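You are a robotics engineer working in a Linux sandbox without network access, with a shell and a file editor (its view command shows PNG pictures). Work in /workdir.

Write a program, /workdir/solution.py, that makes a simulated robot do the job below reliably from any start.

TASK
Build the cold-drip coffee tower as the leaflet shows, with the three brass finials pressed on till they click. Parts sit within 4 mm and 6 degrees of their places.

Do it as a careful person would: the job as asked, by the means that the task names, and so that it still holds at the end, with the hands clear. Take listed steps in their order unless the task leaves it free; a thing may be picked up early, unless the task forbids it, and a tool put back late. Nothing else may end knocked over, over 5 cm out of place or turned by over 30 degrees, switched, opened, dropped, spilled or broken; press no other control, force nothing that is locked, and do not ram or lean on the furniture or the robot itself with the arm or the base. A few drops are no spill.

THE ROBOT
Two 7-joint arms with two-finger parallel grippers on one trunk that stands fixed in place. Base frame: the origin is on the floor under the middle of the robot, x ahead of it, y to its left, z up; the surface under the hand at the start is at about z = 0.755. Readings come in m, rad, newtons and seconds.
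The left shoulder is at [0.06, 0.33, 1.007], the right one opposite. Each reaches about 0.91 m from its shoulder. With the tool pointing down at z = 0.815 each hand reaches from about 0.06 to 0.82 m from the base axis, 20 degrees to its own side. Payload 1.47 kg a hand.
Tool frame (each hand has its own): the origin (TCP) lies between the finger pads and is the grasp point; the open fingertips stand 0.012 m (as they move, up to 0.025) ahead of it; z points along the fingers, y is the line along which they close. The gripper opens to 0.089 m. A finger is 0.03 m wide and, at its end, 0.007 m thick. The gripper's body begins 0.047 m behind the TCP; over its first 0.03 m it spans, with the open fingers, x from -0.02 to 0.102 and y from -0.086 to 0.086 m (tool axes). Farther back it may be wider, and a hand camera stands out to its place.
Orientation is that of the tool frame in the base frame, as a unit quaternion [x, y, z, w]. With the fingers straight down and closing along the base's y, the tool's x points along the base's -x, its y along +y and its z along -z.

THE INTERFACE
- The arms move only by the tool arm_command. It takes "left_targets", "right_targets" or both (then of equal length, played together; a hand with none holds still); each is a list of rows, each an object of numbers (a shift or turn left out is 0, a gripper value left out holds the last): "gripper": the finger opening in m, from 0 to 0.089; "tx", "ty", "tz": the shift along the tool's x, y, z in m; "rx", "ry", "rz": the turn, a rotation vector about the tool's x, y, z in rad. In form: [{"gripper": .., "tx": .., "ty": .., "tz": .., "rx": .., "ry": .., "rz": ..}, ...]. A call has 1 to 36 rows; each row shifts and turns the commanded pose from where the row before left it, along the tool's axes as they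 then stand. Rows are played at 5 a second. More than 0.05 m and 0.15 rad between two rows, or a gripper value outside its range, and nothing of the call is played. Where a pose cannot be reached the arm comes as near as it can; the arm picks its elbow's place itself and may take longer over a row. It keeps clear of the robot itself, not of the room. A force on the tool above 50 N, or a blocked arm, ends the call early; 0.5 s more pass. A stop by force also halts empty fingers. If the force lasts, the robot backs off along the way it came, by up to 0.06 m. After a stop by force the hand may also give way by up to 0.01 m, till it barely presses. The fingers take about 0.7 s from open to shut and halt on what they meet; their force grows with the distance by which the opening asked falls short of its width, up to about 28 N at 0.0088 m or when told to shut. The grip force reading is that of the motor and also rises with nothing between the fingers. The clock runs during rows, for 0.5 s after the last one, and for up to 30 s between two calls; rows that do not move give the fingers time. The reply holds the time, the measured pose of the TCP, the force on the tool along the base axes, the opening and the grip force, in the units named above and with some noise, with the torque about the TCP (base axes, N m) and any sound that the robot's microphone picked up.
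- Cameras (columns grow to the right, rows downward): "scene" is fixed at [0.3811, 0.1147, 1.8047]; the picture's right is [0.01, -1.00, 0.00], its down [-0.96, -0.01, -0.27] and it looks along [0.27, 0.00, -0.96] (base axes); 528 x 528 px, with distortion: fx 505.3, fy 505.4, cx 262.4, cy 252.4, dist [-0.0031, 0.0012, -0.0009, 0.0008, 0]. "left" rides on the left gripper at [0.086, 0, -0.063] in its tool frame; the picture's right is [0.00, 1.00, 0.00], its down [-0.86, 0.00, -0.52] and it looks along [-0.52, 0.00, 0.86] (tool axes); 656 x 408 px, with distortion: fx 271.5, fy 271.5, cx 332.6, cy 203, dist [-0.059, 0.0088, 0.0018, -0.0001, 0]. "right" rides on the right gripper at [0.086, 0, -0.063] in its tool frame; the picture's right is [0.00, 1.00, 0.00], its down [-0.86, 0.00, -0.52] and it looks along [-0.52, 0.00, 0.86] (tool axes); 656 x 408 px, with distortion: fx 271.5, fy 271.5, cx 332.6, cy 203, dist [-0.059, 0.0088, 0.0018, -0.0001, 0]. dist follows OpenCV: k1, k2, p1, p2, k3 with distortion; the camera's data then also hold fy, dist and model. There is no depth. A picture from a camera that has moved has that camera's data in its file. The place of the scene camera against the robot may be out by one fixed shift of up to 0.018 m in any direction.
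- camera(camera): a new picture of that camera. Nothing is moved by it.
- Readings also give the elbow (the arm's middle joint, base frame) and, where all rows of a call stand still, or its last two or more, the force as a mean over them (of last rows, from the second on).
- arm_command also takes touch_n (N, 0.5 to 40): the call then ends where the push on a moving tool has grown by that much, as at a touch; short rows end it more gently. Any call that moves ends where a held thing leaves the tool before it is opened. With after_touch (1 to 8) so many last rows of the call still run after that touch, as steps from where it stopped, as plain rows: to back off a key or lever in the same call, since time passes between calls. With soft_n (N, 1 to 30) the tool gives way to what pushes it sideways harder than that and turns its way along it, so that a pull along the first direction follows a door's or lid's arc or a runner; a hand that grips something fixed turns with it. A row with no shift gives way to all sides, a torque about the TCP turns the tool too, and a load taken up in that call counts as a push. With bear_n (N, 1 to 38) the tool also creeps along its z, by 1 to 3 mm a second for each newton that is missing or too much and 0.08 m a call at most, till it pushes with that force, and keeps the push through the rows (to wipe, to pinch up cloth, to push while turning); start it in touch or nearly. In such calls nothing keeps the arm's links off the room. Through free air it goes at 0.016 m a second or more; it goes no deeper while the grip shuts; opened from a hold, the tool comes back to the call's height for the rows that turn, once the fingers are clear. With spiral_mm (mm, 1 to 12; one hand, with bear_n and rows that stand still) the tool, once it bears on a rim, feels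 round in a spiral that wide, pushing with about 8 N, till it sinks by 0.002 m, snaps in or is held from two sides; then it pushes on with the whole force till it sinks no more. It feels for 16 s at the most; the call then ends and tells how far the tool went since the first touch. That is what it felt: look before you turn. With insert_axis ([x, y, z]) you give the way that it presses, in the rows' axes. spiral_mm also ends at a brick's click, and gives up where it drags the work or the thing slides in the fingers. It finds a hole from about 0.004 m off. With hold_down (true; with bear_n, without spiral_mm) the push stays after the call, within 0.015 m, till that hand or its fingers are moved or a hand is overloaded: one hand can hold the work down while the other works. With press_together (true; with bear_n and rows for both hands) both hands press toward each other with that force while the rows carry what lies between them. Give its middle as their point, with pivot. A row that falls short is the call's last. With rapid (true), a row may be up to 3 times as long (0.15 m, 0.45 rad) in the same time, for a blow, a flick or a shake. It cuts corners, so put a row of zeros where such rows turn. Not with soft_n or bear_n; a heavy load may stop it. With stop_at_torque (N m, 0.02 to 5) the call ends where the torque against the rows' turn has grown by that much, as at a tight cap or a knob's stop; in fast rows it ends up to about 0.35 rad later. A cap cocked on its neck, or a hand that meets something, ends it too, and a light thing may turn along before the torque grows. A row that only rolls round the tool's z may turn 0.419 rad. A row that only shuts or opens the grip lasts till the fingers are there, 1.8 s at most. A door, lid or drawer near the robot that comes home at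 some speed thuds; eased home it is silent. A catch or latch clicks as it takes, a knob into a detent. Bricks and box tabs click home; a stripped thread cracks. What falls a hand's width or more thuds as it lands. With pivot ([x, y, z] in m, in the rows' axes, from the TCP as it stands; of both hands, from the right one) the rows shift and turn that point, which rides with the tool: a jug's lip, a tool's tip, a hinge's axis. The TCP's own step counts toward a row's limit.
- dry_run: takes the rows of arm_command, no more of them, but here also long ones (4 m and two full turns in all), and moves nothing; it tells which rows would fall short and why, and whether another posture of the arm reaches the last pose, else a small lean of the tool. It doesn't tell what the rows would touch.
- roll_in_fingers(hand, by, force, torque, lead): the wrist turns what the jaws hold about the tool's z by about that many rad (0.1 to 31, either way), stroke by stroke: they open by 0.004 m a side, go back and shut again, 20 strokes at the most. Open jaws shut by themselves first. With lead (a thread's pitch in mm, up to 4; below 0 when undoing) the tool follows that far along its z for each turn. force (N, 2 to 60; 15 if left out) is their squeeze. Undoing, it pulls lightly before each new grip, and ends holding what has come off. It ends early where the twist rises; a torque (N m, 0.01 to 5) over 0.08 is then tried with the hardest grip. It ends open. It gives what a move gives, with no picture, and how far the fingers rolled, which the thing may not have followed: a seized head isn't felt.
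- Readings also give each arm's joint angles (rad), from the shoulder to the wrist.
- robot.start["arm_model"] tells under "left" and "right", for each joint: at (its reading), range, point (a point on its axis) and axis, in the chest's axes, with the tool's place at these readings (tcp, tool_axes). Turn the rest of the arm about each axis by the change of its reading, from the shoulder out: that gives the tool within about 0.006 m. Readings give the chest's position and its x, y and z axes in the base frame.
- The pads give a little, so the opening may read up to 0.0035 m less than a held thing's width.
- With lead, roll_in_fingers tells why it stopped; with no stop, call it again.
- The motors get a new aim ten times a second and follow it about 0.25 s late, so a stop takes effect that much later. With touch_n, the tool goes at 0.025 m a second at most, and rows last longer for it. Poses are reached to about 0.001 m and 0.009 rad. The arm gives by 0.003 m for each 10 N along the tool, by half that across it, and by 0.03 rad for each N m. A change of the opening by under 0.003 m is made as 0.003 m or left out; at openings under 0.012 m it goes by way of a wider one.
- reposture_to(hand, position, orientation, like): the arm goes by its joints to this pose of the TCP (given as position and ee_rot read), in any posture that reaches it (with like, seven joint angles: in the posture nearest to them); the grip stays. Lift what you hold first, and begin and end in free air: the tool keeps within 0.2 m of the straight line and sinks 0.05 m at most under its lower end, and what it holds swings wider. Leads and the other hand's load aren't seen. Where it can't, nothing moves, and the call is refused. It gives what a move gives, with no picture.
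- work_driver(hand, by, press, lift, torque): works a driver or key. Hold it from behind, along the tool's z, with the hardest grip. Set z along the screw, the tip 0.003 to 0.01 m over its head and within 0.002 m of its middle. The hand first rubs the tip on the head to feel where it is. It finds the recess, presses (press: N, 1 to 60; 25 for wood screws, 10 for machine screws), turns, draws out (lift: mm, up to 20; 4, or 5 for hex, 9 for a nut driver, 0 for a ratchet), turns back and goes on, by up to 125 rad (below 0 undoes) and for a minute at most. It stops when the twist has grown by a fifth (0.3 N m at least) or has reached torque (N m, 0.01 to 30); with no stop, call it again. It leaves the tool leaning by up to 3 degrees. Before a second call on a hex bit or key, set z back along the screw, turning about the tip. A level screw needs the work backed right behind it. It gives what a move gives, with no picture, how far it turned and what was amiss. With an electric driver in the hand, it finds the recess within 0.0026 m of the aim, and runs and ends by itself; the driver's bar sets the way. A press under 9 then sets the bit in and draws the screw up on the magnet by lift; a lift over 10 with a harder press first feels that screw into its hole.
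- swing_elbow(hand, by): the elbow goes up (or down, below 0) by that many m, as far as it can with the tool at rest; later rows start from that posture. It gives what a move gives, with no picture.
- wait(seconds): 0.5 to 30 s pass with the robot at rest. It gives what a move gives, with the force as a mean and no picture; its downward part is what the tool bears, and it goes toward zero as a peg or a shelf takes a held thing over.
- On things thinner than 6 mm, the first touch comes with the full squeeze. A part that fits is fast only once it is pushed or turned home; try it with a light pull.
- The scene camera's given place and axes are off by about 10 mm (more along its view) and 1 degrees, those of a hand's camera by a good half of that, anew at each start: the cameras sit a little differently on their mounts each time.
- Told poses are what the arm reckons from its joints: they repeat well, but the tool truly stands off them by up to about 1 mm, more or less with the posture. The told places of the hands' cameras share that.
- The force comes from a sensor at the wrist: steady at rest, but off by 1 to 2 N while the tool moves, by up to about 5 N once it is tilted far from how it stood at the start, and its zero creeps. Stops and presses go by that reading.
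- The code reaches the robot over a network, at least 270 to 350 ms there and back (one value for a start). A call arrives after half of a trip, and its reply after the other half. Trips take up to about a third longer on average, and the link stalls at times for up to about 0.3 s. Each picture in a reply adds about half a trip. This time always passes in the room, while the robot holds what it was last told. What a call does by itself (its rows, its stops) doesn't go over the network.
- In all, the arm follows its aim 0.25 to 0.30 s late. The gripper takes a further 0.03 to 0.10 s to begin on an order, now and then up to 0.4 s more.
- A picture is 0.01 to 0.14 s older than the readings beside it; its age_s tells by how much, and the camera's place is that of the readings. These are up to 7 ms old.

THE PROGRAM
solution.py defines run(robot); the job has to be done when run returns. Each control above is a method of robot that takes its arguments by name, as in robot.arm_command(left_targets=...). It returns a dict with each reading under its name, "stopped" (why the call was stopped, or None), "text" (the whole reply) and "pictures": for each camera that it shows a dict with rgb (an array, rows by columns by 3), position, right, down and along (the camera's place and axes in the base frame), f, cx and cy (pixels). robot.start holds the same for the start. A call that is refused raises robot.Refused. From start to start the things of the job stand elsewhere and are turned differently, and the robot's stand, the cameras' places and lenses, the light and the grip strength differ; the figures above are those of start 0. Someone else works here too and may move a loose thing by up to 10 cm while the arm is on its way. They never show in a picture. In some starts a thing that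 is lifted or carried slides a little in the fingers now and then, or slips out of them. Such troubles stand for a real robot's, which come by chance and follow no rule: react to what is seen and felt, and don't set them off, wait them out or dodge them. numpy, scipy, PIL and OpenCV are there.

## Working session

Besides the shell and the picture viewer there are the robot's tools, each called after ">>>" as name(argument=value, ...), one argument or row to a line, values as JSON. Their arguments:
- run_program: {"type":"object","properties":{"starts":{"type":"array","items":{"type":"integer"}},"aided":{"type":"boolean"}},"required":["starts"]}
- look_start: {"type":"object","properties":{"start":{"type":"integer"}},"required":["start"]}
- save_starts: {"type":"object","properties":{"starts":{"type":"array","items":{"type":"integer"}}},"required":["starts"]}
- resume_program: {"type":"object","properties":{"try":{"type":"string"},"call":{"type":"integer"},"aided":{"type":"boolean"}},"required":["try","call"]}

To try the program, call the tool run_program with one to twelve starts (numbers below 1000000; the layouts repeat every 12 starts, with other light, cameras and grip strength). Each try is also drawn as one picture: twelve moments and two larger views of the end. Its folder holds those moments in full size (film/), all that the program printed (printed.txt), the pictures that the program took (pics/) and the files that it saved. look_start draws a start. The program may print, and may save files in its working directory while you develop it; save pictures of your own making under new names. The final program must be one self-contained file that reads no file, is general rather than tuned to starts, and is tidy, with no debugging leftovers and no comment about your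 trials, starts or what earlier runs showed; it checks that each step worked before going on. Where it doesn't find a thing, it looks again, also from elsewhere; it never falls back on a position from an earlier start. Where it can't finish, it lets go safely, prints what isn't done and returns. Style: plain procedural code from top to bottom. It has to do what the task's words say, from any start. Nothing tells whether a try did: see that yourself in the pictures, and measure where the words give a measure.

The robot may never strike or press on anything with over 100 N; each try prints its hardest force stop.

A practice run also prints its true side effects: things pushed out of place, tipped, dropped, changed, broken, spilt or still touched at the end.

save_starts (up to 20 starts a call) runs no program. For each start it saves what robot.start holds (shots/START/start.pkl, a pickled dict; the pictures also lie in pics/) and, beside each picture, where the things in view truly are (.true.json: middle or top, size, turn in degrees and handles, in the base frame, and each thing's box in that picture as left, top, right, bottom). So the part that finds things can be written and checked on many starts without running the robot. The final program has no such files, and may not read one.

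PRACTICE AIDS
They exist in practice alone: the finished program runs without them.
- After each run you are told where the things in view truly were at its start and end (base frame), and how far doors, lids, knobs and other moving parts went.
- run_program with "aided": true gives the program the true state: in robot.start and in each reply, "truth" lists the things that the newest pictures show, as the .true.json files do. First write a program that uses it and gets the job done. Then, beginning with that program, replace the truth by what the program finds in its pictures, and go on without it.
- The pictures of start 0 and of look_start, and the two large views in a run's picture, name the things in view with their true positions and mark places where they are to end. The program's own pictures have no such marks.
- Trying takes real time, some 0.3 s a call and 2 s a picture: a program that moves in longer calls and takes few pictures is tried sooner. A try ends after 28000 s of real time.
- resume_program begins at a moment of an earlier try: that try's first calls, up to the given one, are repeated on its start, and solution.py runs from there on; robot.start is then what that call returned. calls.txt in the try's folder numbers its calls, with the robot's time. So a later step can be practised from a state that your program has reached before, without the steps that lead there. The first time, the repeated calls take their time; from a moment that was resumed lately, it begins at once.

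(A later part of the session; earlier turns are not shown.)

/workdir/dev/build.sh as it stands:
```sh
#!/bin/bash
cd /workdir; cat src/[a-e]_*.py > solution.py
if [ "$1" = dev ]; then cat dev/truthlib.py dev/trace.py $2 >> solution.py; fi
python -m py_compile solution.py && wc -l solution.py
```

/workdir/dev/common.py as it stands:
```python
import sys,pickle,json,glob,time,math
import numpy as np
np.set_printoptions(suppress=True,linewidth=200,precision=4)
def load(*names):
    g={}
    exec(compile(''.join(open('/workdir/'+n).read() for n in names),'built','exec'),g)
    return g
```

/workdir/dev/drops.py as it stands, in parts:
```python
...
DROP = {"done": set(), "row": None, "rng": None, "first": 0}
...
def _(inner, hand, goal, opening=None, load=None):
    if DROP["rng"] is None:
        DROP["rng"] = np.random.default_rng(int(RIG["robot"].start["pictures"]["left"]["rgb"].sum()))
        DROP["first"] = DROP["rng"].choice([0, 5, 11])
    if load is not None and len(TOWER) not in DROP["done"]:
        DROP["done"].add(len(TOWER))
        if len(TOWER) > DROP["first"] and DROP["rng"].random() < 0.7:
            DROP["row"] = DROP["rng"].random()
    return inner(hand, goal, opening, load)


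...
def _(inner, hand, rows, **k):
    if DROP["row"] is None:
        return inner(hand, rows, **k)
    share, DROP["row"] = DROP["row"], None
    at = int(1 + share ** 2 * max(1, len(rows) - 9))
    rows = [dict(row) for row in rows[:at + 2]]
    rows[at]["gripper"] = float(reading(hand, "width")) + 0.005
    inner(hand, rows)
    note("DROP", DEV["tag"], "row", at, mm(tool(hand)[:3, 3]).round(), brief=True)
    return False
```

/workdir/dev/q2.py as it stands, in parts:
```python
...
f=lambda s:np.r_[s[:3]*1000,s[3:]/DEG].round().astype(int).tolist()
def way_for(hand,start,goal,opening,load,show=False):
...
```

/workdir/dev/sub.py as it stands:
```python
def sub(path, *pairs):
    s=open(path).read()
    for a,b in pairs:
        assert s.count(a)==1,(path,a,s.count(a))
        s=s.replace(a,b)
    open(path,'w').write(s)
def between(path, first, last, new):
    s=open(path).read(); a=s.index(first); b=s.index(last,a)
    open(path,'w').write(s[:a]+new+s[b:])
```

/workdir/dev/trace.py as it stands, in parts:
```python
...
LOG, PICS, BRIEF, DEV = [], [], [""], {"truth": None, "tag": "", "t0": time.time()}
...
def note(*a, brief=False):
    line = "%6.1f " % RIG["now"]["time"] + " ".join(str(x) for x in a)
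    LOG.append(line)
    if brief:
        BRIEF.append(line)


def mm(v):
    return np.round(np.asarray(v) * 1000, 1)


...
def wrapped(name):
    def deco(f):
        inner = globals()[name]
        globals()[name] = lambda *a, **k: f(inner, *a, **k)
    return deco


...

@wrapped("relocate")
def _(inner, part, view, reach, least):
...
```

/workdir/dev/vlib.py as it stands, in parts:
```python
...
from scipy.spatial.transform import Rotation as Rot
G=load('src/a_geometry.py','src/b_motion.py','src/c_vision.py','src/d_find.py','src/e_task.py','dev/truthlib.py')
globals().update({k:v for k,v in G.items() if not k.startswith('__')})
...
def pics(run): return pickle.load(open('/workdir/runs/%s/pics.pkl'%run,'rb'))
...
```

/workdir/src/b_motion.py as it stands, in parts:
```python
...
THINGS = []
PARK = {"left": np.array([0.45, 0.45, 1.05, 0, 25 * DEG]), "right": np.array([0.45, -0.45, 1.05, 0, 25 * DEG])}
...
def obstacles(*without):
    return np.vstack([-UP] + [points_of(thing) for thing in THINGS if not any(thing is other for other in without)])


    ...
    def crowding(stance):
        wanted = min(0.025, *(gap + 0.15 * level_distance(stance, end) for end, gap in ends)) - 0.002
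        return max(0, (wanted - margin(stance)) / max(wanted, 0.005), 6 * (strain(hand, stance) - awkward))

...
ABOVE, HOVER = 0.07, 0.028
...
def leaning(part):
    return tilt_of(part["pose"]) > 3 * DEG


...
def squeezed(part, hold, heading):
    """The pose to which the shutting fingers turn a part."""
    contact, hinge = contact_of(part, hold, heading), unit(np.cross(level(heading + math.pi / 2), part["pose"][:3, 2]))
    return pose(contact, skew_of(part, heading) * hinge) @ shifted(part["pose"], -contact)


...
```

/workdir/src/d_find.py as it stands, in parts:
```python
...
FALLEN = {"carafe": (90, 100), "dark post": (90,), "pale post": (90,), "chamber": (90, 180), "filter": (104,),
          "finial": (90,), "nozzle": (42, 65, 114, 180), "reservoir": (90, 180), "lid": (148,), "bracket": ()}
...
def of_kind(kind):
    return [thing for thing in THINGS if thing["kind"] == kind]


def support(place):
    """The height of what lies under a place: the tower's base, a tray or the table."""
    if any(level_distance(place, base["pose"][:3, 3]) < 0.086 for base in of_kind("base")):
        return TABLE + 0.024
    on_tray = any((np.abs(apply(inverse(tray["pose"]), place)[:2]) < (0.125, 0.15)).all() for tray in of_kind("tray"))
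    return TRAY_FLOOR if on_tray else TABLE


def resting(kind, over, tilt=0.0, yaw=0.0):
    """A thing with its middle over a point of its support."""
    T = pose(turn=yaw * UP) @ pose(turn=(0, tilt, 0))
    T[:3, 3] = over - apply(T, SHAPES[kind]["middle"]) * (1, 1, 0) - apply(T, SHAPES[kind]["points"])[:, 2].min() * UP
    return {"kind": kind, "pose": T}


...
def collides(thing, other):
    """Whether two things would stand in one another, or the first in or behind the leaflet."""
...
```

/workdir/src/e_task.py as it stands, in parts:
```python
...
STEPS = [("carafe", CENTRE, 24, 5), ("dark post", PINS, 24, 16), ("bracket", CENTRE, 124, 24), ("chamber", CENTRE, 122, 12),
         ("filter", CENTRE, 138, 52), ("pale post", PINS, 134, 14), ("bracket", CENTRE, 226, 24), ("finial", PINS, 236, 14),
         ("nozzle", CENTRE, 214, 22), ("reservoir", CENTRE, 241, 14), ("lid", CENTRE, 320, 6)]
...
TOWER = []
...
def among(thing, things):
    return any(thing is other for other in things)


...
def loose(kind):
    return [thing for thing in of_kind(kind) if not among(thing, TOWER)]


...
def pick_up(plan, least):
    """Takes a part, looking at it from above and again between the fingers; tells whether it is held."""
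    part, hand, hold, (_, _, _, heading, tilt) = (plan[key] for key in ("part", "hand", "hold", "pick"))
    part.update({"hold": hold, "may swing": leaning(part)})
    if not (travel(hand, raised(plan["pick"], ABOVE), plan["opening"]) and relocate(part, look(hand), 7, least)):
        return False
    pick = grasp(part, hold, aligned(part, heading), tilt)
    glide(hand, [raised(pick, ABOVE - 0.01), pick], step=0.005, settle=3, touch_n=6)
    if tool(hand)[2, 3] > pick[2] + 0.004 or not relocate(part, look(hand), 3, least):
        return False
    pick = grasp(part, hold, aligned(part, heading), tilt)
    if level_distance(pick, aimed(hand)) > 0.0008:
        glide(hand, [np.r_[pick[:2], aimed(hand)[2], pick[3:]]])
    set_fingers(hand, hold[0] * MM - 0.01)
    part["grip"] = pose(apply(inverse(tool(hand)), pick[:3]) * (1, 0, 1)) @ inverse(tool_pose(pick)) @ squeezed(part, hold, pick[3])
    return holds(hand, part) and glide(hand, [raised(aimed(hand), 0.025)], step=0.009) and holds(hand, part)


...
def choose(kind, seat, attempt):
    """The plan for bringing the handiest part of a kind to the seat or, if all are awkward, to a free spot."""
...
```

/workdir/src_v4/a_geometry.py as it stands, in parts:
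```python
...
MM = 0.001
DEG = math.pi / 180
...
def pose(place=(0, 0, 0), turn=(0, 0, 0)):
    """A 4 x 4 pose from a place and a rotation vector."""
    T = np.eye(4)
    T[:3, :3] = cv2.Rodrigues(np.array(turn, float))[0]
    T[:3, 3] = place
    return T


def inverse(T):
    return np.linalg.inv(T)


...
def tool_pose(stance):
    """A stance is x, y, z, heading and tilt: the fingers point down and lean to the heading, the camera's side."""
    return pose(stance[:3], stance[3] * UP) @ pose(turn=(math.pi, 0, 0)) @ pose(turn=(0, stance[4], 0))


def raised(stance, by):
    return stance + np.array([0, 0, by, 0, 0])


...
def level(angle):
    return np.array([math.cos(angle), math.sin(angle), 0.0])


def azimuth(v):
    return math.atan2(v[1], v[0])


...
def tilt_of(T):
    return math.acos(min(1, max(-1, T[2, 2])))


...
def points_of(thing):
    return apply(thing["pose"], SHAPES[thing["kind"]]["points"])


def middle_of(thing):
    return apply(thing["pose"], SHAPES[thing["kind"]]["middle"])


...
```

```bash
cd /workdir; cat > dev/q3.py <<'EOF'
"routes for random fallen parts near the tower"
from q2 import *
def seat_for(tower):
    k=len(tower)-1; n=0
    for kind,places,h,depth in STEPS:
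        for p in places:
            if n==k:
                for q in places:
                    T=tower[0]['pose']@pose(np.array([*q,h])*MM)
                    if not any(t['kind']==kind and np.linalg.norm(t['pose'][:3,3]-T[:3,3])<.01 for t in tower):
                        return kind,{'pose':T,'on tower':True,'depth':depth*MM,'cost':0}
            n+=1
def trial(label):
    kind,seat=seat_for(TOWER); part=THINGS[-1]
    t0=time.time(); p=choose(kind,seat,0)
    print(label,kind,'at',np.round((middle_of(part)-TOWER[0]['pose'][:3,3])*1000),'tilt %.0f az %.0f'%(tilt_of(part['pose'])/DEG,azimuth(part['pose'][:3,2])/DEG),end=' -> ')
    if not p: print('NO PLAN %.0f s'%(time.time()-t0),flush=True); return
    hand,goal,part=p['hand'],p['goal'],p['part']
    print(hand,p['hold'],f(p['pick']),f(p['place']),'seat' if goal is seat else 'spot %.0f'%(tilt_of(goal['pose'])/DEG),'%.0f s'%(time.time()-t0))
    print('    to  ',way_for(hand,PARK[hand],raised(p['pick'],ABOVE),p['opening'],None)[1])
    part['grip']=inverse(tool_pose(p['pick']))@squeezed(part,p['hold'],p['pick'][3])
    print('    load',way_for(hand,raised(p['pick'],.025),raised(p['place'],goal['depth']+HOVER),p['hold'][0]*MM,part)[1])
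    print('    park',way_for(hand,raised(p['pick'],.03),PARK[hand],p['opening'],None)[1],flush=True)
rng=np.random.default_rng(int(sys.argv[1]))
runs=sorted(os.path.basename(r) for r in glob.glob('/workdir/runs/013*'))
scenes=[]
for run in rng.choice(runs,4,replace=False):
    P=pics(run); seen=set()
    for p in P:
        n=sum(p['tower'])
        if n and n not in seen and n<18: seen.add(n); scenes.append((run,p['things'],p['tower']))
    del P
for k in range(int(sys.argv[2])):
    run,T,flags=scenes[rng.integers(len(scenes))]
    THINGS[:]=[dict(t) for t in T]; TOWER[:]=[t for t,fl in zip(THINGS,flags) if fl]; TOWER.sort(key=lambda t:t['kind']!='base')
    kind,seat=seat_for(TOWER)
    THINGS[:]=[t for t in THINGS if not among(t,loose(kind))]
    for _ in range(200):
        at=TOWER[0]['pose'][:3,3]+level(rng.uniform(0,6.28))*rng.uniform(.04,.2); at[2]=support(at)
        part=resting(kind,at,rng.choice(FALLEN[kind] or (0,))*DEG,rng.uniform(0,6.28))
        if not collides(part,of_kind('leaflet')[0]) and cKDTree(obstacles()).query(points_of(part)+[0,0,.003])[0].min()>.004: break
    THINGS.append(part)
    trial('%s#%d'%(run[9:],len(TOWER)))
EOF
cd dev; (OMP_NUM_THREADS=1 timeout 560 python q3.py 1 40 > /tmp/q3a.txt 2>&1 &) ; OMP_NUM_THREADS=1 timeout 560 python q3.py 2 40 > /tmp/q3b.txt 2>&1; cat /tmp/q3a.txt /tmp/q3b.txt | cut -c1-170
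```

```text
217#14 finial at [-41. 100.  10.] tilt 90 az -62 -> left (19, -20, 8) [632, 72, 785, 118, -24] [609, 191, 790, 45, -24] spot 90 40 s
    to   plain n18 room 20 (ends 40 20) gap 1000 strain 0.26 swerve 0 0.1s
    load plain n12 room 16 (ends 16 40) gap 16 strain 0.41 swerve 0 0.1s
    park plain n18 room 23 (ends 20 40) gap 1000 strain 0.35 swerve 0 0.1s
218#1 carafe at [-196.   19.   30.] tilt 100 az -14 -> left (56, 26, 43) [417, 24, 797, -14, -24] [598, -3, 825, 49, 76] seat 1 s
    to   plain n14 room 40 (ends 40 40) gap 1000 strain 0.00 swerve 0 0.1s
    load plain n19 room 37 (ends 40 37) gap 30 strain 0.50 swerve 0 0.4s
    park plain n14 room 9 (ends 16 40) gap 1000 strain 0.00 swerve 0 0.1s
222#7 filter at [-82. -21.  38.] tilt 104 az 58 -> left (44, -20, 1.5) [550, 53, 814, 58, 24] [579, -93, 795, -83, 24] spot 104 28 s
    to   plain n13 room 2 (ends 40 2) gap 1000 strain 0.19 swerve 0 0.1s
    load plain n28 room 8 (ends 9 39) gap 24 strain 0.23 swerve 0 0.6s
    park plain n14 room 3 (ends 2 40) gap 1000 strain 0.22 swerve 0 0.1s
227#16 reservoir at [-11. 174.  48.] tilt 180 az -176 -> left (56, 38, 56) [595, 284, 798, 14, -24] [553, 329, 791, -69, 66] spot 90 28 s
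    to   plain n9 room 22 (ends 40 26) gap 1000 strain 0.06 swerve 0 0.1s
    load plain n19 room 34 (ends 30 40) gap 23 strain 0.83 swerve 0 0.4s
    park plain n13 room 10 (ends 10 40) gap 1000 strain 0.06 swerve 0 1.2s
227#1 carafe at [  65. -183.   35.] tilt 100 az 174 -> right (56, 26, 43) [661, -73, 802, 174, -24] [592, 115, 825, -31, 76] seat 1 s
    to   plain n25 room 40 (ends 40 40) gap 1000 strain 0.46 swerve 0 0.1s
    load plain n39 room 24 (ends 23 40) gap 28 strain 0.87 swerve 0 2.3s
    park plain n25 room 11 (ends 16 40) gap 1000 strain 0.40 swerve 0 0.1s
222#11 bracket at [-129.   70.    5.] tilt 0 az 0 -> right (20, 1.5, 10) [476, 185, 785, -16, 24] [619, 67, 1011, 50, 24] seat 1 s
    to   plain n19 room 40 (ends 40 40) gap 1000 strain 0.04 swerve 0 0.1s
    load plain n18 room 31 (ends 40 33) gap 17 strain 0.75 swerve 0 1.5s
    park plain n20 room 25 (ends 25 40) gap 1000 strain 0.18 swerve 0 0.1s
222#15 nozzle at [  83. -132.   21.] tilt 114 az 131 -> right (41.4, -10, 23.5) [728, -28, 784, 171, -18] [622, -125, 787, -40, 36] spot 66 49 s
    to   plain n24 room 20 (ends 40 20) gap 1000 strain 0.57 swerve 0 0.1s
    load plain n41 room 9 (ends 8 40) gap 31 strain 0.91 swerve 127 11.5s
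    park plain n24 room 11 (ends 9 40) gap 1000 strain 0.53 swerve 0 0.1s
218#3 dark post at [-173.  -90.   11.] tilt 90 az -81 -> right (22, 68, 86) [437, -111, 784, -81, -12] [562, 76, 869, -43, 78] seat 1 s
    to   plain n12 room 40 (ends 40 40) gap 1000 strain 0.00 swerve 0 0.1s
    load plain n18 room 38 (ends 36 40) gap 25 strain 0.52 swerve 0 0.7s
    park plain n12 room 22 (ends 19 40) gap 1000 strain 0.15 swerve 0 0.1s
218#14 finial at [105.  55.  10.] tilt 90 az 77 -> left (19, 3, 11) [714, 71, 784, 77, -12] [560, -62, 1014, 44, 78] seat 5 s
    to   plain n15 room 37 (ends 40 37) gap 1000 strain 0.92 swerve 0 0.1s
    load wind0.20 n21 room 14 (ends 13 32) gap 21 strain 0.83 swerve 0 5.9s
    park plain n15 room 18 (ends 15 40) gap 1000 strain 0.81 swerve 0 0.1s
218#1 carafe at [-166.   -6.   28.] tilt 90 az 106 -> right (56, 26, 43) [439, 8, 795, 106, -24] [599, 16, 828, -48, 66] seat 1 s
    to   plain n16 room 40 (ends 40 40) gap 1000 strain 0.00 swerve 0 0.1s
    load plain n28 room 40 (ends 40 40) gap 25 strain 0.88 swerve 0 0.5s
    park plain n16 room 16 (ends 15 40) gap 1000 strain 0.00 swerve 0 0.1s
217#11 bracket at [-184.   59.    5.] tilt 0 az 0 -> left (20, 1.5, 10) [460, -7, 785, 43, 30] [660, 8, 1011, -67, 30] seat 0 s
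    to   plain n15 room 40 (ends 40 40) gap 1000 strain 0.30 swerve 0 0.1s
    load plain n24 room 30 (ends 40 34) gap 27 strain 0.35 swerve 0 3.7s
    park plain n15 room 26 (ends 25 40) gap 1000 strain 0.34 swerve 0 0.1s
217#2 dark post at [-168.   46.   11.] tilt 90 az 20 -> left (22, 68, 86) [537, 21, 785, 20, -24] [654, 44, 871, -97, 66] seat 1 s
    to   plain n14 room 40 (ends 40 40) gap 1000 strain 0.00 swerve 0 0.1s
    load plain n24 room 33 (ends 29 40) gap 24 strain 0.58 swerve 0 0.9s
    park plain n15 room 18 (ends 19 40) gap 1000 strain 0.00 swerve 0 0.1s
227#4 dark post at [-129.  -51.   11.] tilt 90 az 90 -> right (22, 68, 86) [473, 88, 785, 90, -24] [573, 36, 871, 107, 66] seat 1 s
    to   plain n17 room 40 (ends 40 40) gap 1000 strain 0.46 swerve 0 0.1s
    load plain n17 room 29 (ends 28 40) gap 24 strain 0.46 swerve 0 0.7s
    park plain n17 room 21 (ends 19 40) gap 1000 strain 0.31 swerve 0 0.1s
218#10 pale post at [-154.  113.   11.] tilt 90 az -127 -> left (22, 60, 78) [437, 99, 785, -127, -24] [559, -62, 973, 44, 66] seat 1 s
    to   plain n19 room 40 (ends 40 40) gap 1000 strain 0.00 swerve 0 0.1s
    load plain n29 room 35 (ends 40 40) gap 20 strain 0.41 swerve 0 2.3s
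    park plain n19 room 20 (ends 19 40) gap 1000 strain 0.00 swerve 0 0.1s
222#14 finial at [ 33. -60.  34.] tilt 90 az -134 -> right (19, -20, 8) [685, 38, 808, 76, 48] [614, -135, 782, -39, -27] spot 15 49 s
    to   plain n17 room 2 (ends 40 2) gap 1000 strain 0.68 swerve 0 0.1s
    load plain n19 room 11 (ends 12 29) gap 20 strain 0.82 swerve 0 1.6s
    park plain n17 room 6 (ends 2 40) gap 1000 strain 0.78 swerve 0 0.1s
227#6 chamber at [-125.   17.   26.] tilt 90 az 77 -> left (52, 30, 48) [480, 142, 792, 77, -12] [604, 120, 928, -102, 78] seat 10 s
    to   plain n12 room 17 (ends 40 17) gap 1000 strain 0.00 swerve 0 0.1s
    load plain n31 room 13 (ends 12 40) gap 27 strain 0.77 swerve 0 2.1s
    park plain n12 room 8 (ends 9 40) gap 1000 strain 0.00 swerve 0 0.1s
218#12 finial at [-32. 183.  14.] tilt 90 az -175 -> left (19, 3, 11) [565, 187, 789, -165, -12] [675, 24, 1014, -98, 78] seat 5 s
    to   plain n23 room 40 (ends 40 40) gap 1000 strain 0.59 swerve 0 0.1s
    load plain n25 room 25 (ends 20 32) gap 25 strain 0.67 swerve 45 6.6s
    park plain n23 room 26 (ends 24 40) gap 1000 strain 0.55 swerve 0 0.1s
217#2 dark post at [-99.  98.  11.] tilt 90 az 179 -> right (22, 68, 86) [547, 64, 785, 179, -24] [636, 37, 871, -39, 66] seat 5 s
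    to   plain n25 room 40 (ends 40 40) gap 1000 strain 0.23 swerve 0 0.1s
    load plain n37 room 22 (ends 18 40) gap 16 strain 0.78 swerve 0 1.5s
    park plain n25 room 15 (ends 15 40) gap 1000 strain 0.33 swerve 0 0.1s
222#13 finial at [59. 94. 10.] tilt 90 az 158 -> left (19, 3, 11) [697, 203, 785, 148, -24] [619, 145, 1018, 64, 66] seat 31 s
    to   plain n21 room 1 (ends 40 1) gap 1000 strain 0.63 swerve 0 0.1s
    load plain n27 room 3 (ends 3 32) gap 20 strain 0.79 swerve 61 8.8s
    park plain n21 room 1 (ends -1 40) gap 1000 strain 0.66 swerve 0 0.1s
222#3 dark post at [ 66. 121.  11.] tilt 90 az 14 -> left (22, 32, 50) [706, 221, 782, 14, -6] [661, 499, 812, -66, 84] spot 0 14 s
    to   plain n12 room 23 (ends 40 23) gap 1000 strain 0.65 swerve 0 0.1s
    load plain n22 room 6 (ends 4 28) gap 18 strain 0.83 swerve 0 0.6s
    park plain n12 room 10 (ends 6 40) gap 1000 strain 0.49 swerve 0 0.1s
227#4 dark post at [-99.  39.  11.] tilt 90 az -105 -> left (22, -4, 16) [517, 197, 785, -105, 36] [650, -64, 790, -90, 36] spot 90 47 s
    to   plain n15 room 15 (ends 40 15) gap 1000 strain 0.46 swerve 0 0.1s
    load plain n17 room 7 (ends 7 29) gap 1 strain 0.51 swerve 0 0.8s
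    park plain n15 room 12 (ends 7 40) gap 1000 strain 0.50 swerve 0 0.1s
222#7 filter at [-97.  79.  14.] tilt 104 az 57 -> left (12.6, 50, 60) [572, 213, 782, 57, -6] [639, 307, 835, -83, 83] spot 15 12 s
    to   plain n10 room 3 (ends 40 3) gap 1000 strain 0.00 swerve 0 0.1s
    load plain n28 room 8 (ends 8 40) gap 28 strain 0.79 swerve 0 1.4s
    park plain n11 room 7 (ends 3 40) gap 1000 strain 0.00 swerve 0 0.1s
222#11 bracket at [-165.   87.    5.] tilt 0 az 0 -> right (20, 1.5, 10) [438, 183, 785, 8, 24] [619, 67, 1011, 50, 24] seat 0 s
    to   plain n19 room 40 (ends 40 40) gap 1000 strain 0.29 swerve 0 0.1s
    load plain n16 room 31 (ends 40 33) gap 19 strain 0.17 swerve 0 1.6s
    park plain n20 room 25 (ends 25 40) gap 1000 strain 0.46 swerve 0 0.1s
218#2 dark post at [-176.   50.   11.] tilt 90 az 151 -> right (22, 68, 86) [404, 71, 785, 151, -24] [674, -14, 871, 99, 66] seat 1 s
    to   plain n22 room 40 (ends 40 40) gap 1000 strain 0.00 swerve 0 0.1s
    load plain n19 room 38 (ends 40 38) gap 26 strain 0.45 swerve 0 1.0s
    park plain n22 room 18 (ends 19 40) gap 1000 strain 0.00 swerve 0 0.1s
222#17 lid at [ 120. -102.   15.] tilt 148 az 147 -> NO PLAN 55 s
218#2 dark post at [-128.   78.   11.] tilt 90 az 118 -> right (22, 68, 86) [464, 110, 785, 118, -24] [674, -14, 871, 99, 66] seat 1 s
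    to   plain n18 room 40 (ends 40 40) gap 1000 strain 0.00 swerve 0 0.1s
    load plain n19 room 38 (ends 40 38) gap 15 strain 0.45 swerve 0 1.2s
    park plain n18 room 19 (ends 19 40) gap 1000 strain 0.00 swerve 0 0.1s
227#9 pale post at [-165.   17.   11.] tilt 90 az 129 -> right (22, 60, 78) [421, 146, 785, 129, -24] [555, 173, 973, -16, 66] seat 1 s
    to   plain n19 room 40 (ends 40 40) gap 1000 strain 0.00 swerve 0 0.1s
    load plain n27 room 40 (ends 40 40) gap 24 strain 0.51 swerve 0 1.9s
    park plain n19 room 19 (ends 19 40) gap 1000 strain 0.00 swerve 0 0.1s
227#8 pale post at [-27. 196.  16.] tilt 90 az 140 -> left (22, 60, 78) [555, 322, 790, 140, -24] [572, 186, 973, -88, 66] seat 1 s
    to   plain n20 room 40 (ends 40 40) gap 1000 strain 0.50 swerve 0 0.1s
    load plain n37 room 40 (ends 40 40) gap 26 strain 0.75 swerve 0 2.1s
    park plain n20 room 21 (ends 19 40) gap 1000 strain 0.65 swerve 0 0.1s
217#7 filter at [27. 81. 38.] tilt 104 az -141 -> left (44, -20, 1.5) [726, 64, 812, 39, 12] [622, 204, 793, 44, 12] spot 104 20 s
    to   plain n15 room 27 (ends 40 27) gap 1000 strain 0.92 swerve 0 0.1s
    load plain n5 room 11 (ends 10 40) gap 11 strain 0.75 swerve 0 0.1s
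    park plain n15 room 10 (ends 11 40) gap 1000 strain 0.76 swerve 0 0.1s
214#6 chamber at [-127.  -92.   34.] tilt 180 az 20 -> left (52, 30, 48) [540, 38, 783, -90, -24] [600, 382, 790, -64, 66] spot 90 17 s
    to   plain n14 room 22 (ends 40 22) gap 1000 strain 0.00 swerve 0 0.1s
    load plain n21 room 18 (ends 18 40) gap 28 strain 0.68 swerve 0 1.2s
    park plain n17 room 10 (ends 10 40) gap 1000 strain 0.00 swerve 0 0.5s
214#12 finial at [-23. 143.  10.] tilt 90 az -158 -> left (19, 3, 11) [635, 272, 784, -158, -12] [730, 155, 1014, -86, 78] seat 6 s
    to   plain n22 room 10 (ends 40 10) gap 1000 strain 0.66 swerve 0 0.1s
    load plain n25 room 10 (ends 10 32) gap 20 strain 0.73 swerve 52 7.6s
    park plain n22 room 11 (ends 10 40) gap 1000 strain 0.62 swerve 0 0.1s
214#16 reservoir at [-134.   61.   28.] tilt 90 az 152 -> right (56, 38, 56) [517, 202, 795, 152, -24] [666, 121, 1057, 87, 66] seat 2 s
    to   plain n22 room 40 (ends 40 40) gap 1000 strain 0.74 swerve 0 0.1s
    load plain n20 room 40 (ends 40 40) gap 19 strain 0.89 swerve 105 6.0s
    park plain n24 room 17 (ends 15 40) gap 1000 strain 0.71 swerve 0 0.2s
214#14 finial at [102. -53.  10.] tilt 90 az -110 -> right (19, -20, 8) [768, 76, 782, 70, 60] [632, -86, 783, -46, -15] spot 15 8 s
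    to   plain n22 room 26 (ends 40 26) gap 1000 strain 0.73 swerve 0 0.2s
    load plain n27 room 17 (ends 15 26) gap 25 strain 0.85 swerve 0 2.7s
    park plain n22 room 13 (ends 13 40) gap 1000 strain 0.80 swerve 0 0.3s
209#5 bracket at [-190.   -4.    5.] tilt 0 az 0 -> right (20, 1.5, 10) [374, -5, 785, -30, 24] [577, -61, 909, 55, 24] seat 0 s
    to   plain n15 room 40 (ends 40 40) gap 1000 strain 0.19 swerve 0 0.1s
    load plain n17 room 28 (ends 40 33) gap 23 strain 0.44 swerve 0 1.3s
    park plain n15 room 26 (ends 25 40) gap 1000 strain 0.25 swerve 0 0.1s
214#4 dark post at [-90. -81.  11.] tilt 90 az -13 -> right (22, 32, 50) [566, 54, 782, -13, -6] [647, -272, 812, 97, 84] spot 0 26 s
    to   plain n16 room 14 (ends 40 14) gap 1000 strain 0.22 swerve 0 0.1s
    load plain n25 room 7 (ends 7 21) gap 16 strain 0.56 swerve 0 0.7s
    park plain n17 room 11 (ends 7 40) gap 1000 strain 0.07 swerve 0 0.1s
209#2 dark post at [-82.  92.  11.] tilt 90 az 2 -> right (22, 32, 50) [516, 69, 785, 2, -18] [605, 257, 816, -4, 72] spot 0 26 s
    to   plain n16 room 40 (ends 40 40) gap 1000 strain 0.51 swerve 0 0.1s
    load plain n16 room 26 (ends 24 36) gap 16 strain 0.90 swerve 0 0.4s
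    park plain n19 room 22 (ends 19 40) gap 1000 strain 0.48 swerve 0 0.2s
212#9 pale post at [-151.  -63.   11.] tilt 90 az 23 -> left (22, 60, 78) [443, 38, 785, 23, 30] [667, -114, 790, 0, 30] spot 90 27 s
    to   plain n14 room 40 (ends 40 40) gap 1000 strain 0.28 swerve 0 0.1s
    load plain n12 room 33 (ends 31 40) gap 24 strain 0.31 swerve 0 0.3s
    park plain n14 room 18 (ends 19 40) gap 1000 strain 0.46 swerve 0 0.1s
214#10 pale post at [-163.  109.   11.] tilt 90 az -142 -> left (22, 60, 78) [483, 227, 785, -142, -24] [628, 207, 973, -84, 66] seat 1 s
    to   plain n21 room 40 (ends 40 40) gap 1000 strain 0.26 swerve 0 0.1s
    load plain n19 room 40 (ends 40 40) gap 23 strain 0.48 swerve 0 0.9s
    park plain n21 room 20 (ends 19 40) gap 1000 strain 0.44 swerve 0 0.1s
214#3 dark post at [-186.    8.   11.] tilt 90 az -95 -> left (22, 68, 86) [478, 111, 785, -95, -24] [629, 207, 871, -84, 66] seat 1 s
    to   plain n15 room 40 (ends 40 40) gap 1000 strain 0.00 swerve 0 0.1s
    load plain n16 room 40 (ends 40 40) gap 23 strain 0.48 swerve 0 0.5s
    park plain n15 room 21 (ends 19 40) gap 1000 strain 0.00 swerve 0 0.1s
212#16 reservoir at [-182.   15.   43.] tilt 180 az 88 -> right (56, 38, 56) [394, 111, 793, 88, -24] [539, 349, 791, 18, 66] spot 90 37 s
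    to   plain n17 room 26 (ends 40 26) gap 1000 strain 0.12 swerve 0 0.1s
    load plain n19 room 25 (ends 40 40) gap 27 strain 0.98 swerve 0 0.3s
    park plain n20 room 7 (ends 10 40) gap 1000 strain 0.02 swerve 0 0.8s
212#17 lid at [31. 57. 39.] tilt 148 az 156 -> NO PLAN 126 s
220#12 finial at [-162. -114.   10.] tilt 90 az -13 -> right (19, 3, 11) [472, -66, 784, -13, -12] [690, 36, 1014, 91, 78] seat 15 s
    to   plain n13 room 35 (ends 40 35) gap 1000 strain 0.00 swerve 0 0.1s
    load plain n28 room 22 (ends 18 32) gap 25 strain 0.78 swerve 0 3.3s
    park plain n13 room 20 (ends 19 40) gap 1000 strain 0.00 swerve 0 0.1s
212#7 filter at [  4. 136.  14.] tilt 104 az 157 -> left (12.6, 50, 60) [545, 240, 782, -3, 6] [551, 338, 787, -63, 6] spot 104 20 s
    to   plain n9 room 14 (ends 40 14) gap 1000 strain 0.02 swerve 0 0.1s
    load plain n11 room 18 (ends 15 40) gap 20 strain 0.28 swerve 0 0.2s
    park plain n10 room 17 (ends 14 40) gap 1000 strain 0.28 swerve 0 0.1s
212#17 lid at [134.  39.  15.] tilt 148 az 177 -> NO PLAN 78 s
214#10 pale post at [-144.   54.   11.] tilt 90 az 124 -> left (22, 60, 78) [507, 209, 785, 124, -24] [628, 207, 973, -84, 66] seat 2 s
    to   plain n18 room 40 (ends 40 40) gap 1000 strain 0.51 swerve 0 0.1s
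    load plain n35 room 40 (ends 40 40) gap 23 strain 0.77 swerve 0 2.4s
    park plain n18 room 21 (ends 19 40) gap 1000 strain 0.66 swerve 0 0.1s
214#15 nozzle at [90. 70. 19.] tilt 65 az 85 -> left (26.4, 27, 35) [756, 231, 796, 95, -24] [663, 139, 1025, -58, 41] seat 2 s
    to   plain n15 room 40 (ends 40 40) gap 1000 strain 0.76 swerve 0 0.1s
    load wind0.20 n24 room 22 (ends 32 40) gap 20 strain 0.93 swerve 6 8.0s
    park plain n15 room 23 (ends 22 40) gap 1000 strain 0.68 swerve 0 0.1s
214#5 bracket at [-184.  -55.    5.] tilt 0 az 0 -> right (20, 1.5, 10) [512, 43, 785, 131, 24] [645, 92, 909, 63, 24] seat 0 s
    to   plain n18 room 40 (ends 40 40) gap 1000 strain 0.24 swerve 0 0.1s
    load plain n15 room 24 (ends 40 33) gap 24 strain 0.27 swerve 0 0.6s
    park plain n18 room 25 (ends 25 40) gap 1000 strain 0.27 swerve 0 0.1s
214#11 bracket at [-137.  -15.    5.] tilt 0 az 0 -> right (20, 1.5, 10) [482, 117, 785, 1, 36] [645, 91, 1011, 63, 36] seat 0 s
    to   plain n18 room 40 (ends 40 40) gap 1000 strain 0.59 swerve 0 0.1s
    load plain n18 room 30 (ends 40 35) gap 18 strain 0.29 swerve 0 3.7s
    park plain n18 room 25 (ends 24 40) gap 1000 strain 0.74 swerve 0 0.1s
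220#6 chamber at [-68.  98.  34.] tilt 180 az 90 -> left (52, 30, 48) [555, 152, 783, 110, -24] [551, 282, 790, -75, 66] spot 90 46 s
    to   plain n17 room 22 (ends 40 22) gap 1000 strain 0.17 swerve 0 0.1s
    load plain n37 room 24 (ends 20 40) gap 11 strain 0.75 swerve 0 2.5s
    park plain n20 room 10 (ends 10 40) gap 1000 strain 0.34 swerve 0 0.4s
212#7 filter at [ 43. 103.  14.] tilt 104 az -52 -> left (44, -20, 1.5) [604, 216, 790, -52, -24] [561, 318, 773, -83, 65] spot 15 19 s
    to   plain n10 room 4 (ends 40 4) gap 1000 strain 0.06 swerve 0 0.1s
    load plain n17 room 9 (ends 8 26) gap 14 strain 0.73 swerve 0 0.5s
    park plain n12 room 1 (ends 1 40) gap 1000 strain 0.02 swerve 0 0.2s
209#3 dark post at [-148.  111.   11.] tilt 90 az 111 -> right (22, 68, 86) [445, 116, 785, 111, -24] [561, 47, 871, -35, 66] seat 1 s
    to   plain n18 room 40 (ends 40 40) gap 1000 strain 0.11 swerve 0 0.1s
    load plain n27 room 34 (ends 32 40) gap 24 strain 0.77 swerve 0 0.8s
    park plain n18 room 20 (ends 19 40) gap 1000 strain 0.00 swerve 0 0.1s
209#8 pale post at [-113.  -52.   11.] tilt 90 az 111 -> right (22, 60, 78) [483, -51, 785, 111, -24] [564, 49, 973, -45, 66] seat 2 s
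    to   plain n17 room 23 (ends 40 36) gap 1000 strain 0.00 swerve 0 0.1s
    load plain n29 room 25 (ends 24 40) gap 24 strain 0.29 swerve 0 2.0s
    park plain n20 room 18 (ends 18 40) gap 1000 strain 0.00 swerve 84 0.2s
209#3 dark post at [ 82. 115.  11.] tilt 90 az -161 -> left (22, 68, 86) [658, 82, 785, -161, -24] [580, 55, 871, -100, 66] seat 2 s
    to   plain n23 room 26 (ends 40 31) gap 1000 strain 0.22 swerve 0 0.1s
    load plain n19 room 15 (ends 14 40) gap 16 strain 0.48 swerve 0 1.0s
    park plain n26 room 15 (ends 15 40) gap 1000 strain 0.22 swerve 0 0.2s
209#2 dark post at [-135.  -41.   11.] tilt 90 az 78 -> right (22, 68, 86) [476, -34, 785, 78, -24] [561, 47, 871, -35, 66] seat 1 s
    to   plain n14 room 40 (ends 40 40) gap 1000 strain 0.00 swerve 0 0.1s
    load plain n23 room 27 (ends 26 40) gap 25 strain 0.56 swerve 0 0.8s
    park plain n14 room 21 (ends 19 40) gap 1000 strain 0.00 swerve 0 0.1s
```

```bash
cd /workdir; python - <<'EOF'
import sys; sys.path.insert(0,'dev')
from sub import *
sub('dev/trace.py',('''@wrapped("relocate")''','''@wrapped("winding_route")
def _(inner, start, goal, free):
    t0 = time.time()
    r = inner(start, goal, free)
    note("!! == winding", DEV["tag"], mm(start[:3]).round(), mm(goal[:3]).round(), r and len(r), "%.1f s" % (time.time() - t0), brief=True)
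    return r


@wrapped("plain_route")
def _(inner, start, goal, crowding, loaded):
    t0 = time.time()
    r = inner(start, goal, crowding, loaded)
    swerve = min(start[0], goal[0]) - min(stance[0] for stance in [start, *(r or [])])
    if r is None or swerve > .005 and loaded or time.time() - t0 > 3:
        note("!! == plain", DEV["tag"], mm(start[:3]).round(), mm(goal[:3]).round(), "NONE" if r is None else "swerve %.0f" % (swerve * 1000), "goal %.2f" % crowding(goal), "%.1f s" % (time.time() - t0), brief=r is None)
    return r


@wrapped("relocate")'''))
EOF
dev/build.sh dev; ls shots; export OMP_NUM_THREADS=1; (for n in 0 1 3 4 5; do python dev/mock2.py $n > /tmp/mock_$n.txt 2>&1; done &) ; for n in 6 7 8 9 10 ; do python dev/mock2.py $n > /tmp/mock_$n.txt 2>&1; done; sleep 5; for n in 0 1 3 4 5 6 7 8 9 10; do echo "== $n"; head -4 /tmp/mock_$n.txt | cut -c1-150; grep '!!' /tmp/mock_$n.txt | cut -c1-150; done
```

```text
1687 solution.py
0
1
10
11
2
3
4
5
6
7
8
9
Still running in the background as job /tmp/bash_jobs.1000/b2c503515357 (pid 7599).
```

```bash
sleep 60; cd /workdir; for n in 0 1 3 4 5 6 7 8 9 10; do echo "== $n"; head -4 /tmp/mock_$n.txt | cut -c1-150; grep '!!' /tmp/mock_$n.txt | cut -c1-150; done; ps aux | grep mock2 | head
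```

```text
== 0
The tower is built and its three finials have clicked.

real 66 s
65.64319801330566 526.7999999999884
== 1
The tower is built and its three finials have clicked.

real 61 s
60.66419172286987 510.7999999999863
== 3
The tower is built and its three finials have clicked.

real 63 s
62.5119788646698 508.39999999998645
== 4
The tower is built and its three finials have clicked.

real 63 s
62.712587118148804 510.9999999999863
== 5
The tower is built and its three finials have clicked.

real 61 s
61.45695424079895 511.3999999999863
== 6
The tower is built and its three finials have clicked.

real 62 s
62.328773975372314 521.9999999999875
== 7
The tower is built and its three finials have clicked.

real 62 s
61.66919803619385 511.79999999998626
== 8
The tower is built and its three finials have clicked.

real 63 s
63.294992446899414 514.3999999999864
== 9
The tower is built and its three finials have clicked.

real 61 s
61.21710443496704 514.1999999999864
== 10
agent     7689  0.0  0.0   4320  2680 ?        S    00:59   0:00 grep mock2
```

```bash
cd /workdir; kill -INT 7627; sleep 4; cat /tmp/mock_10.txt | tail -30; tail -30 /tmp/mock/brief.txt | cut -c1-220
```

```text
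real 407 s
Traceback (most recent call last):
  File "/workdir/dev/mock2.py", line 44, in <module>
    t=time.time(); g['run'](r); print(time.time()-t, r.r['time'])
                   ~~~~~~~~^^^
  File "built", line 1679, in run
  File "built", line 1450, in run
  File "built", line 1431, in build
  File "built", line 1346, in install
  File "built", line 1159, in seek
  File "built", line 1524, in <lambda>
  File "built", line 1570, in _
  File "built", line 1055, in recognise
  File "built", line 1031, in fallen_candidates
  File "built", line 953, in guesses
  File "built", line 861, in outline_match
  File "built", line 765, in sight
  File "built", line 65, in unit
KeyboardInterrupt

 460.8 == nozzle#15 left open 46.4 pick [ 470. -125.  784.] [-185.  -18.] place [ 670. -140.  806.] [-58.  28.] SPOT 66 hold (26.4, 27, 35) skew 0 cost 3.6 3.2 s
 507.8 recognise 3 22 s [('lid', [780.0, -237.0, 768.0], 84, np.float64(0.4))]
 514.8 recognise 1 11 s []
 551.4 recognise 3 93 s []
 590.6 recognise 3 130 s []
 590.6 !! no plan nozzle#15
 602.0 recognise 3 18 s [('lid', [772.0, 175.0, 786.0], 116, 0.52)]
 636.2 recognise 2 7 s []
 675.4 recognise 2 13 s []
 675.4 !! no plan nozzle#15
 686.8 recognise 2 1 s []
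 721.0 recognise 2 8 s []
 760.2 recognise 2 13 s []
 760.2 !! no plan nozzle#15
 771.6 recognise 2 1 s []
 805.8 recognise 2 7 s []
```

```bash
cd /workdir; python - <<'EOF'
import sys; sys.path.insert(0,'dev')
from sub import *
sub('src/e_task.py',('''    part.update({"hold": hold, "may swing": leaning(part)})''','''    part.update({"hold": hold, "may swing": leaning(part), "grip": inverse(tool_pose(plan["pick"])) @ part["pose"]})'''))
sub('dev/drops.py',('DROP["rng"].choice([0, 5, 11])','DROP["rng"].choice([0, 4, 8, 12])'),
 ('if len(TOWER) > DROP["first"] and DROP["rng"].random() < 0.7:','if DROP["first"] < len(TOWER) <= DROP["first"] + 5 and DROP["rng"].random() < 0.7:'),
 ('share ** 2 * max(1, len(rows) - 9)','share * max(1, len(rows) - 7)'))
EOF
dev/build.sh dev dev/drops.py; cat dev/drops.py | sed -n 5,20p; df -h /workdir /tmp | tail -2
```

```text
1716 solution.py


@wrapped("travel")
def _(inner, hand, goal, opening=None, load=None):
    if DROP["rng"] is None:
        DROP["rng"] = np.random.default_rng(int(RIG["robot"].start["pictures"]["left"]["rgb"].sum()))
        DROP["first"] = DROP["rng"].choice([0, 4, 8, 12])
    if load is not None and len(TOWER) not in DROP["done"]:
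        DROP["done"].add(len(TOWER))
        if DROP["first"] < len(TOWER) <= DROP["first"] + 5 and DROP["rng"].random() < 0.7:
            DROP["row"] = DROP["rng"].random()
    return inner(hand, goal, opening, load)


@wrapped("play")
def _(inner, hand, rows, **k):
/dev/vda        252G  8.6G   73G  11% /
/dev/vda        252G  8.6G   73G  11% /
```

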